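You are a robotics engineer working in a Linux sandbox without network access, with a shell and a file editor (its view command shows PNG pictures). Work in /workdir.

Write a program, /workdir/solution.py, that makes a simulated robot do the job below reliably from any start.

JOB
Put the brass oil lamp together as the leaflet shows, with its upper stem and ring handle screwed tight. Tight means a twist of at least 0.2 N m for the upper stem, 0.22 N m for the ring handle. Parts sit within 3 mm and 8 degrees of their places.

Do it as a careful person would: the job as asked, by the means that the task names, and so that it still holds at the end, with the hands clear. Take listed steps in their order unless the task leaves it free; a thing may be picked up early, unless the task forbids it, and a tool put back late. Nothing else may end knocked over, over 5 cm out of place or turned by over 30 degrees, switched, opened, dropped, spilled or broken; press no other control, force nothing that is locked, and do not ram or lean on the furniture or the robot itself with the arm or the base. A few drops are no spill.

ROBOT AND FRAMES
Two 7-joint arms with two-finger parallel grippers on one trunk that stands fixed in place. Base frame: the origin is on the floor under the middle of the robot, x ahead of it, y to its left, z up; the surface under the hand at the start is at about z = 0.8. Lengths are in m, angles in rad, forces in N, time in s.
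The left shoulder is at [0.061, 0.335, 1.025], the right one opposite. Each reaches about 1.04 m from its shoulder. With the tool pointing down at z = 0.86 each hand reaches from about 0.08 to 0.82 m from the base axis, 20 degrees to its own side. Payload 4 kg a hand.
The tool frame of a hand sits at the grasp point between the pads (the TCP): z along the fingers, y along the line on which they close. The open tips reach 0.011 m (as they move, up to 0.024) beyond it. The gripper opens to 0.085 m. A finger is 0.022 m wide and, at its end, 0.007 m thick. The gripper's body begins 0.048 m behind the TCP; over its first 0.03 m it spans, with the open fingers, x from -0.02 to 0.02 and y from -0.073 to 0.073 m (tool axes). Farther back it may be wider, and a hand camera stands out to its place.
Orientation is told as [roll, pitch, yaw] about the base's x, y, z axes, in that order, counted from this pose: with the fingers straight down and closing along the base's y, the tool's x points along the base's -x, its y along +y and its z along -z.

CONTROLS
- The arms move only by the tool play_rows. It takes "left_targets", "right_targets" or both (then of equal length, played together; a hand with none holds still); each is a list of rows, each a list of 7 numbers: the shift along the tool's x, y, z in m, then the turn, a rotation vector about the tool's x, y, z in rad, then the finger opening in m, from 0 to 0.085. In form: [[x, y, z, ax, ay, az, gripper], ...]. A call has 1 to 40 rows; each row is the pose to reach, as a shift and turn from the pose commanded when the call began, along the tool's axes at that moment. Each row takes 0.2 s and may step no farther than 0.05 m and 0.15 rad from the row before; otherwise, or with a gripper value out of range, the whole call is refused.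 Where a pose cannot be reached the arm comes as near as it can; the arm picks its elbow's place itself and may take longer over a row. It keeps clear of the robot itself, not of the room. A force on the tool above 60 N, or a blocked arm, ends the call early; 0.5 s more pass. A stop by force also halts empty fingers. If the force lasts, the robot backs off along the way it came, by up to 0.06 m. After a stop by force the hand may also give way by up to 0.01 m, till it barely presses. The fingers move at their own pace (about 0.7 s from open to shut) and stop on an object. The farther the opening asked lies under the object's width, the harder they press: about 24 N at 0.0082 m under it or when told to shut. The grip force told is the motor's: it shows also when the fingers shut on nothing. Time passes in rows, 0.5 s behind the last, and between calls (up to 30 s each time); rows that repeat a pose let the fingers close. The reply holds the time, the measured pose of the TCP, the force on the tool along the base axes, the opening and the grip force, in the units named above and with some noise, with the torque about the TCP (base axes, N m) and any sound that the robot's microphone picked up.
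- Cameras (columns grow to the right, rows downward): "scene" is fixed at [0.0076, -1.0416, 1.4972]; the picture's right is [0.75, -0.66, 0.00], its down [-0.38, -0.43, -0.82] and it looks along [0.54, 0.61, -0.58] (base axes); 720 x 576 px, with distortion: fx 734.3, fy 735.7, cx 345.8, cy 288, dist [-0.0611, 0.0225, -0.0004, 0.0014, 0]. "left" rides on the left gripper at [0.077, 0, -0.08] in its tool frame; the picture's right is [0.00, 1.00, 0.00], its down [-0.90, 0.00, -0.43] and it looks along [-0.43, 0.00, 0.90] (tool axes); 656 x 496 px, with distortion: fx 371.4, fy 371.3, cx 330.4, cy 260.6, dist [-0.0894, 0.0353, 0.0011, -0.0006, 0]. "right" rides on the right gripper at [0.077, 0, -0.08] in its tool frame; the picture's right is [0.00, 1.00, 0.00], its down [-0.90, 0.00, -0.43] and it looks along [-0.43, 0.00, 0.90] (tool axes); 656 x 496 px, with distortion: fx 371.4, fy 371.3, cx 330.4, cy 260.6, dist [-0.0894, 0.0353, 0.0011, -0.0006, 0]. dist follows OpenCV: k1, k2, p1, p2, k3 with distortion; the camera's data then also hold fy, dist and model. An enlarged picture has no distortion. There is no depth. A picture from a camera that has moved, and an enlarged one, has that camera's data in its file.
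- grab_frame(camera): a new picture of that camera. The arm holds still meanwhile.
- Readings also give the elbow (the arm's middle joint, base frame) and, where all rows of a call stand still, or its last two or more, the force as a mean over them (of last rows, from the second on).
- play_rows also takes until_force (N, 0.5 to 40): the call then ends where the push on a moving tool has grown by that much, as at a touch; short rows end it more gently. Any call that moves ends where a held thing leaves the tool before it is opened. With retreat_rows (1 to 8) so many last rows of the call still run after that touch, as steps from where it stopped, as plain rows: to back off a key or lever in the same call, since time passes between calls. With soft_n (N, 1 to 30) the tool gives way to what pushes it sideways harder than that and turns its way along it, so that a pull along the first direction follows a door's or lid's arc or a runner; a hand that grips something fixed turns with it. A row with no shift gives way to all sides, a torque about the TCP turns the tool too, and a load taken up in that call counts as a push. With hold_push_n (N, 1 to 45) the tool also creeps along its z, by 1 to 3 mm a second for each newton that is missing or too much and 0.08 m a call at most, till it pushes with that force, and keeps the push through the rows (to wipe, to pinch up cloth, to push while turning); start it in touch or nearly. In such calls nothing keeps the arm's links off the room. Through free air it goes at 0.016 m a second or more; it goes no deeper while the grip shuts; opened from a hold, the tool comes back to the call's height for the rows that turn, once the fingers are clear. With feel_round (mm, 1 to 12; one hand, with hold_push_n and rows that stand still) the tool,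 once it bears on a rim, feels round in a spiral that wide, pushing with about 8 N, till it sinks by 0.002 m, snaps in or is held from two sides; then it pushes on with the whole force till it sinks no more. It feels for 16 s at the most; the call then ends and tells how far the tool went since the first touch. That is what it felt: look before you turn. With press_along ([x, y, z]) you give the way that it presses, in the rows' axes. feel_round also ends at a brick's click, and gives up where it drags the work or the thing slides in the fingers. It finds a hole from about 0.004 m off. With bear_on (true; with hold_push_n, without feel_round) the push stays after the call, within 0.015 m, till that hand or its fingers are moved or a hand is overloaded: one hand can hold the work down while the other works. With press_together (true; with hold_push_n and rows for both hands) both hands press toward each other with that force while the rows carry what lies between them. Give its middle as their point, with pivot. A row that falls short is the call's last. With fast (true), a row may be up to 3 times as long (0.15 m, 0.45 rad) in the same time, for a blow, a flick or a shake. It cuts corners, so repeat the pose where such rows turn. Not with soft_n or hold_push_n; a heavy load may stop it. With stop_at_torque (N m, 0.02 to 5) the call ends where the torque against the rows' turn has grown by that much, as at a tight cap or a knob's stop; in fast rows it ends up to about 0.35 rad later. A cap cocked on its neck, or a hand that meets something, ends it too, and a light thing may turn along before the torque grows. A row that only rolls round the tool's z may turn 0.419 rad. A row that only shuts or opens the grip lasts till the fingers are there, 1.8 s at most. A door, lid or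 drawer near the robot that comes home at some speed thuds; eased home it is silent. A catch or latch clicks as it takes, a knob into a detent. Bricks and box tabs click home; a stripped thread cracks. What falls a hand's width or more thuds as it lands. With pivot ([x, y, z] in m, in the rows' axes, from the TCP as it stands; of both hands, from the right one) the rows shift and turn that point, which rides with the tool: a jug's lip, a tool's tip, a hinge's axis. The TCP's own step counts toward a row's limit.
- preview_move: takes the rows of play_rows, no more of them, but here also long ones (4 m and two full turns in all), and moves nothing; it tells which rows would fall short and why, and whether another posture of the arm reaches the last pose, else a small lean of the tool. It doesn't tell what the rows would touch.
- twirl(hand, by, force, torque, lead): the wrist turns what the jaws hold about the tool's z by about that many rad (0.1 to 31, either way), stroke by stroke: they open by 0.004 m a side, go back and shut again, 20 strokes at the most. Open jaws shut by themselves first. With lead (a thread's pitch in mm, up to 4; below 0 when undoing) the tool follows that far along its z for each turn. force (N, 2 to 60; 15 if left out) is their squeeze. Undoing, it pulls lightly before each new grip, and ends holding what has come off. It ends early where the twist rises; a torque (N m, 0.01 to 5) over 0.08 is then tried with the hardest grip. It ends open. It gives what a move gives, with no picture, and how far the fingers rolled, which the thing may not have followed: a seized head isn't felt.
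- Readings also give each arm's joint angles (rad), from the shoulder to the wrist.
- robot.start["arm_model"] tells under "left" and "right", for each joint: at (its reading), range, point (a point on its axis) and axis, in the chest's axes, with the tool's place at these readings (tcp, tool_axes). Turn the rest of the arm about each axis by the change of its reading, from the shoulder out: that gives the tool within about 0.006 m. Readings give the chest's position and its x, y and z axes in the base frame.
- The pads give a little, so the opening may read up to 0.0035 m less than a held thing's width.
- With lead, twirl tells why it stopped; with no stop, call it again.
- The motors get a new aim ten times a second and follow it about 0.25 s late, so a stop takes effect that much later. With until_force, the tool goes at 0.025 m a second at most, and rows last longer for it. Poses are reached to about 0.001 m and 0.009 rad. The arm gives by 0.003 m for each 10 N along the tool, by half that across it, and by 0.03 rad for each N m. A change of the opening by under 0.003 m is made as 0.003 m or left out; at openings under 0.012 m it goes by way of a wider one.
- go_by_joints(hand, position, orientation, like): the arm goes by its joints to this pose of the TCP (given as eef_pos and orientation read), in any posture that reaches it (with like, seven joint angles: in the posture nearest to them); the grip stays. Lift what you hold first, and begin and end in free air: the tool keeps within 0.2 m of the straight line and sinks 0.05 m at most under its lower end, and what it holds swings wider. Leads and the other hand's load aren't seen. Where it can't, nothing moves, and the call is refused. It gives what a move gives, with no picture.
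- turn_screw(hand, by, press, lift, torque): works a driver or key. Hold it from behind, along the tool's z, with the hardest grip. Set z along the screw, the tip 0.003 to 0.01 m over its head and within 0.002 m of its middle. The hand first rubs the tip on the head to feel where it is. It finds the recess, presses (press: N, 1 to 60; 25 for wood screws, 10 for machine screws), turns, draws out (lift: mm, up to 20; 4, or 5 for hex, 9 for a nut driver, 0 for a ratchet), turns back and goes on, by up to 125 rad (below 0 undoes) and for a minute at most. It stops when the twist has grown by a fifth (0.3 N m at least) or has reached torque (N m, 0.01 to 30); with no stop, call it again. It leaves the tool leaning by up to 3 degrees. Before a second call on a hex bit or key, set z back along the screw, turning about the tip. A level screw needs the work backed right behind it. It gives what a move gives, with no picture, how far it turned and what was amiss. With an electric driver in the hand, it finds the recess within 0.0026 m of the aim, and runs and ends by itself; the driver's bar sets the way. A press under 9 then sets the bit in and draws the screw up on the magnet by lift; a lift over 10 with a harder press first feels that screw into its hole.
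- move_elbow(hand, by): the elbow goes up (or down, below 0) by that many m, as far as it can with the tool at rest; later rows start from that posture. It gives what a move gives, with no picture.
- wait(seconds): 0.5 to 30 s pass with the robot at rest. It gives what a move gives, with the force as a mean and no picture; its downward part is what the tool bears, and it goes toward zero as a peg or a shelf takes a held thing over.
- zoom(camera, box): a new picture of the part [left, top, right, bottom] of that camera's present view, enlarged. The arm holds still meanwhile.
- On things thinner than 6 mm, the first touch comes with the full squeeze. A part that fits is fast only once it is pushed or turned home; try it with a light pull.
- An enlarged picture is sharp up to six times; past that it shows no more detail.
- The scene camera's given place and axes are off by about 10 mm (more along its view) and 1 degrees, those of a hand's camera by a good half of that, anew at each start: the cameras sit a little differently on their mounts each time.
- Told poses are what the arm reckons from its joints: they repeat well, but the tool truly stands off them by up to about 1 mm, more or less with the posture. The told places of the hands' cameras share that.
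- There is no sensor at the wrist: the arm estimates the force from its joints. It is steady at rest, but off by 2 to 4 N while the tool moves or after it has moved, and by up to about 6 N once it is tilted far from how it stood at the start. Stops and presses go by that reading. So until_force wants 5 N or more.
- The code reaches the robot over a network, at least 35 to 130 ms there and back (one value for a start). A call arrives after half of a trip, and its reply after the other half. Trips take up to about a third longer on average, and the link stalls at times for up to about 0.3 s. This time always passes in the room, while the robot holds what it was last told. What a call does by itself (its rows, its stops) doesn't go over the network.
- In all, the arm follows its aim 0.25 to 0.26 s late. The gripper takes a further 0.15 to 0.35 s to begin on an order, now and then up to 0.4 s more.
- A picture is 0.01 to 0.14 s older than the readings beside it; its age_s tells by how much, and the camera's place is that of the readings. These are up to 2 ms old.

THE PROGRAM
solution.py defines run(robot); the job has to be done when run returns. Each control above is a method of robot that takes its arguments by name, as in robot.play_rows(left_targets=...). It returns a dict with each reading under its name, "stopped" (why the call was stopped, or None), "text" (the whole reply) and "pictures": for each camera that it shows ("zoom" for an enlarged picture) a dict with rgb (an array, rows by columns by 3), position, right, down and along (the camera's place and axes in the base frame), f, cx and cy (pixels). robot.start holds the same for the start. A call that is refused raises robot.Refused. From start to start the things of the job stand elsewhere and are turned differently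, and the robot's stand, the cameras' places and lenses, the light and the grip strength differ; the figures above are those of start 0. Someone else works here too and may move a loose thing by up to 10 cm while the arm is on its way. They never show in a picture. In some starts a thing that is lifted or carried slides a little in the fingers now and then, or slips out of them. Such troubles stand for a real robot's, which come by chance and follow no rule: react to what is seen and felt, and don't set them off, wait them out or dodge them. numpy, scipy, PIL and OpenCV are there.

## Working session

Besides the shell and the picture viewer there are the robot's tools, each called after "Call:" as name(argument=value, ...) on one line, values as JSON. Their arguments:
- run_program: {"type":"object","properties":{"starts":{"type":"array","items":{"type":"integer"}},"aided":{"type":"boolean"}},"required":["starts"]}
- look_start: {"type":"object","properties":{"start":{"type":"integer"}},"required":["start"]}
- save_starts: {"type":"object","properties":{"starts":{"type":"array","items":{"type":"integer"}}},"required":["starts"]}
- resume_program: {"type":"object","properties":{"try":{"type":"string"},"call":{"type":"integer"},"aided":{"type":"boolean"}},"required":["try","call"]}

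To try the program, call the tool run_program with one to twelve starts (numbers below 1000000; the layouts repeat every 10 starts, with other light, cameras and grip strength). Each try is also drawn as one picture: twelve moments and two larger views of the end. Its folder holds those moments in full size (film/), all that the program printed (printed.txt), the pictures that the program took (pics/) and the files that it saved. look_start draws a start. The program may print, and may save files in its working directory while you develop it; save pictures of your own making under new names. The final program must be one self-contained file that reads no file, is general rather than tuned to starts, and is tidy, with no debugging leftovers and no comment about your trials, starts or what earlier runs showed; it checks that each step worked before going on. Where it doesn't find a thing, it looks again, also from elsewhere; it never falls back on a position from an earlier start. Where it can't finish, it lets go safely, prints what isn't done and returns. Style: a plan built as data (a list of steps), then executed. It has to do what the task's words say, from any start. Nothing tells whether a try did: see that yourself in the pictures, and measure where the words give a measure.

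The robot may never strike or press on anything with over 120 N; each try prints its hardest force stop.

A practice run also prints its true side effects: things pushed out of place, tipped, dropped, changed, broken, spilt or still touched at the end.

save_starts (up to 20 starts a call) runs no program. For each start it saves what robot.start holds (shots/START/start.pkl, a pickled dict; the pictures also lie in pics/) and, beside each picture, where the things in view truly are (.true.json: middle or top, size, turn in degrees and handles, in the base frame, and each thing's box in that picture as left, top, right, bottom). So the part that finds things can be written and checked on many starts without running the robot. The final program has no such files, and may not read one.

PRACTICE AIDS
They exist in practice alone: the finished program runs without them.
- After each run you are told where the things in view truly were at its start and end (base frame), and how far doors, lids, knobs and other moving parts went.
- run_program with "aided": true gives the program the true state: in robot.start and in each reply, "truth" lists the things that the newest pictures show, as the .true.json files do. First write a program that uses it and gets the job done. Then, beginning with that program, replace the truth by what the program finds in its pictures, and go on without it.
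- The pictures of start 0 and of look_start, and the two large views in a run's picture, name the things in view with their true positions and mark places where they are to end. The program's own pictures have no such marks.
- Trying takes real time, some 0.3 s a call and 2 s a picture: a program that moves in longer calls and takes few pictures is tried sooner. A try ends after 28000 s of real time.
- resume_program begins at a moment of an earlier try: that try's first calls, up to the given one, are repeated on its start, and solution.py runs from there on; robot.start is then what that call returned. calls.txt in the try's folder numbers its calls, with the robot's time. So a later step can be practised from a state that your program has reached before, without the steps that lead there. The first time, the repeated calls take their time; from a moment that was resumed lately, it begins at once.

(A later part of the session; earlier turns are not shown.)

View /workdir/runs/076_start133/film.png

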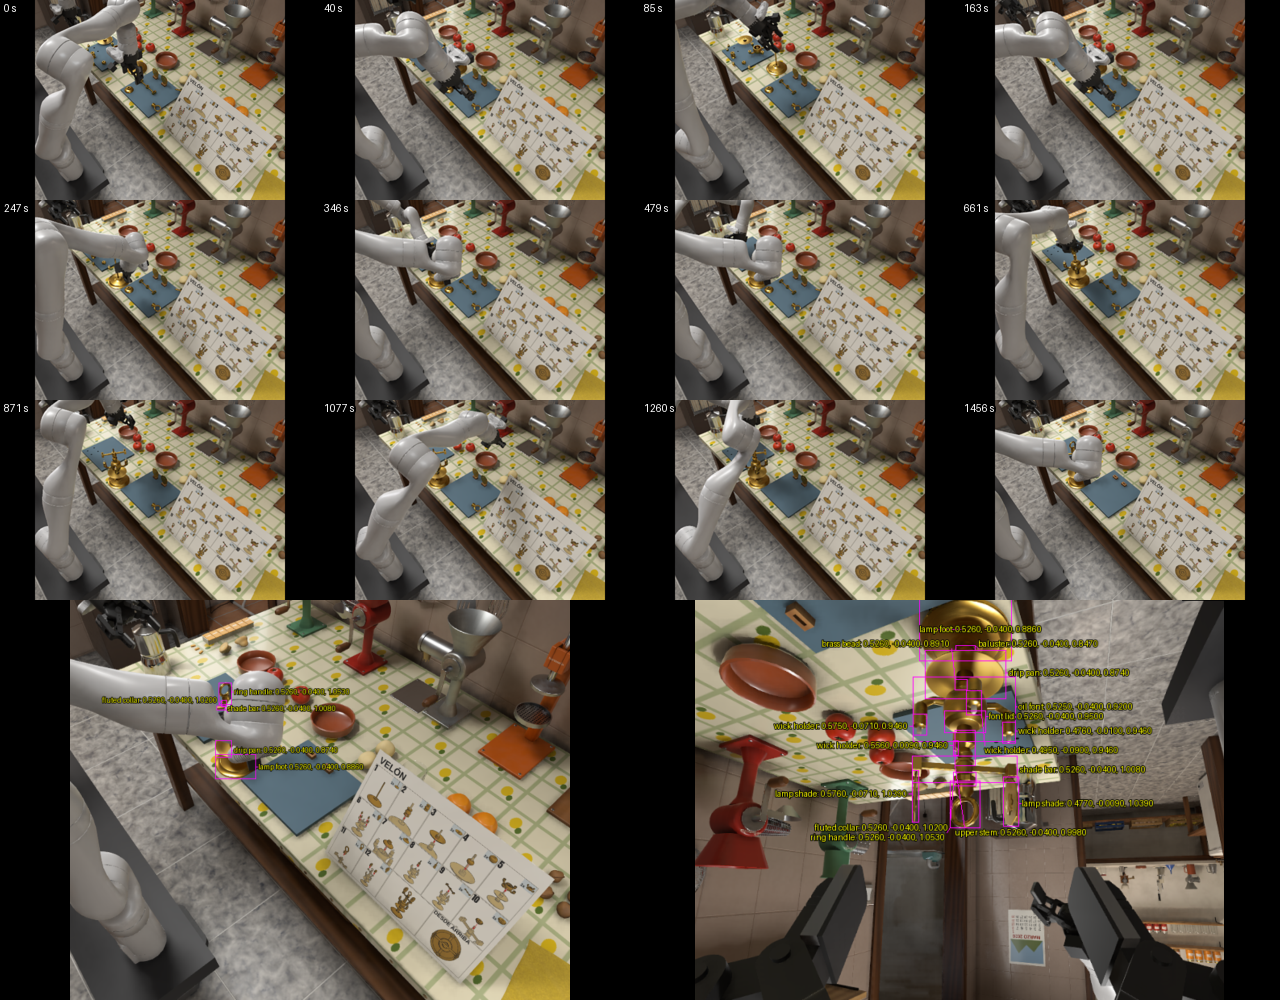

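```bash
cd /workdir && ls runs/076_start130/pics | tail -4; python3 - <<'E'
import glob
from PIL import Image, ImageDraw
W,H=328,248
out=Image.new('RGB',(W*5,H*4))
for i,s in enumerate(range(130,140)):
    fs=sorted(glob.glob(f'/workdir/runs/076_start{s}/pics/*.png')+glob.glob(f'/workdir/runs/076_start{s}/pics/*.jpg'),key=lambda f:int(f.split('/')[-1].split('_')[0]))
    for k,f in enumerate(fs[-2:]):
        im=Image.open(f).convert('RGB').resize((W,H)); ImageDraw.Draw(im).text((4,4),f'{s} {f.split("/")[-1]}',fill='yellow')
        out.paste(im,((i%5)*W,((i//5)*2+k)*H))
out.save('/workdir/tmp/o.png')
E
```

```text
996_zoom.json
996_zoom.png
997_zoom.json
997_zoom.png
```

View /workdir/tmp/o.png

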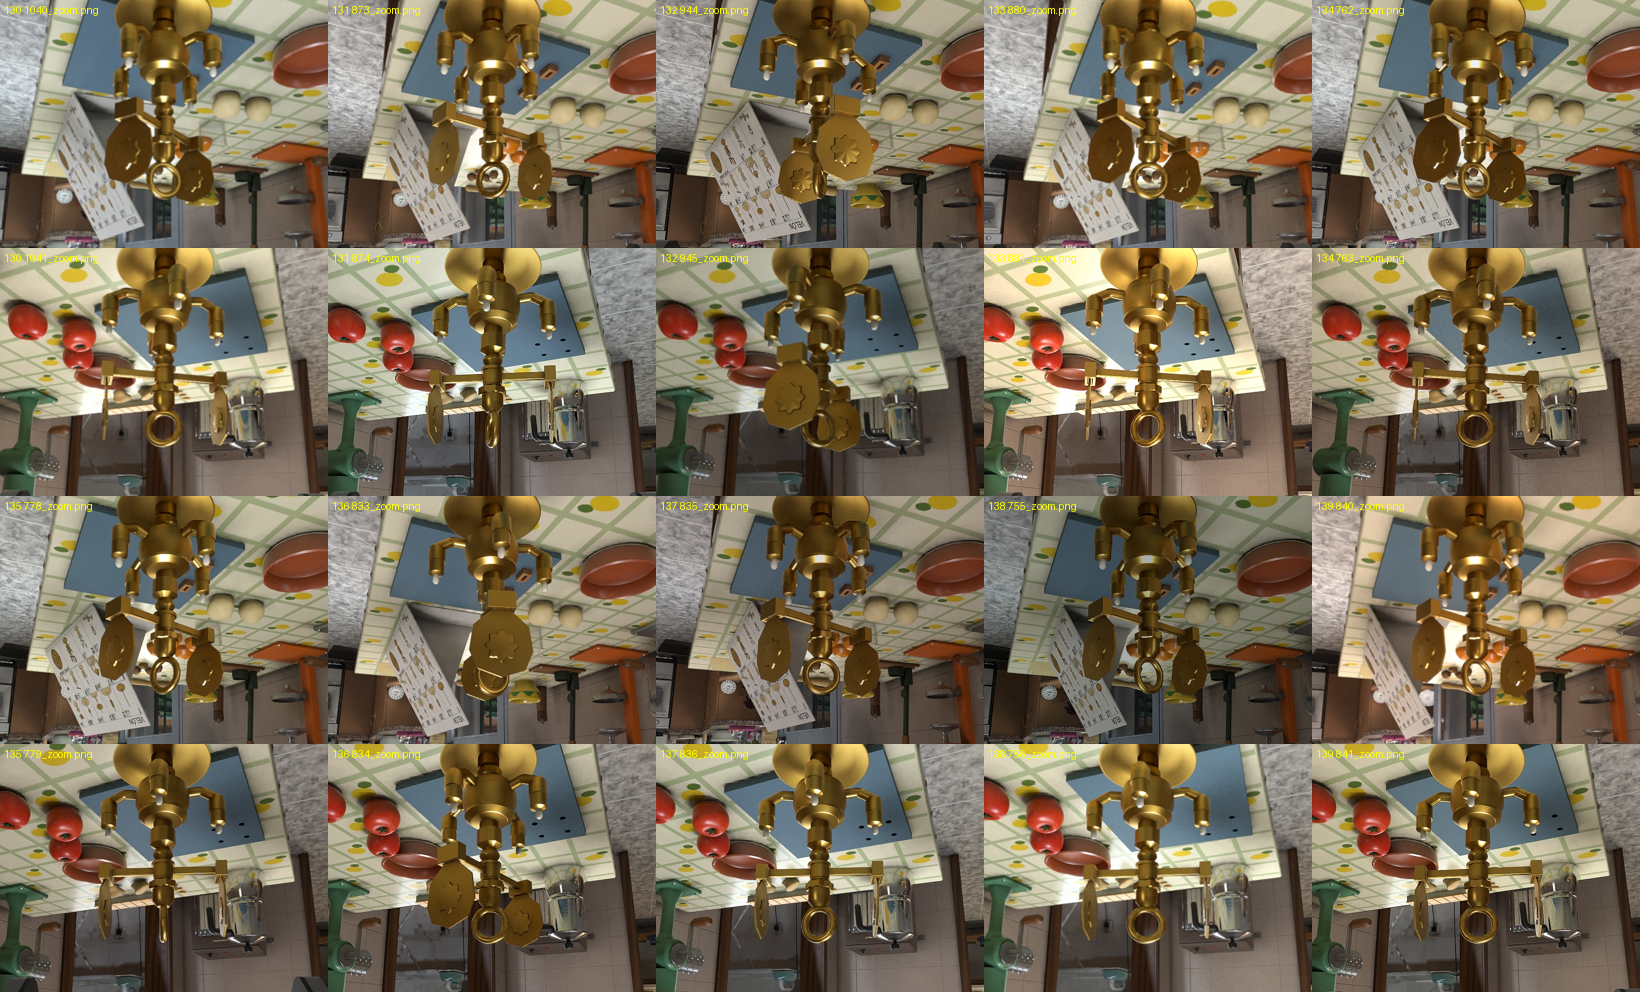

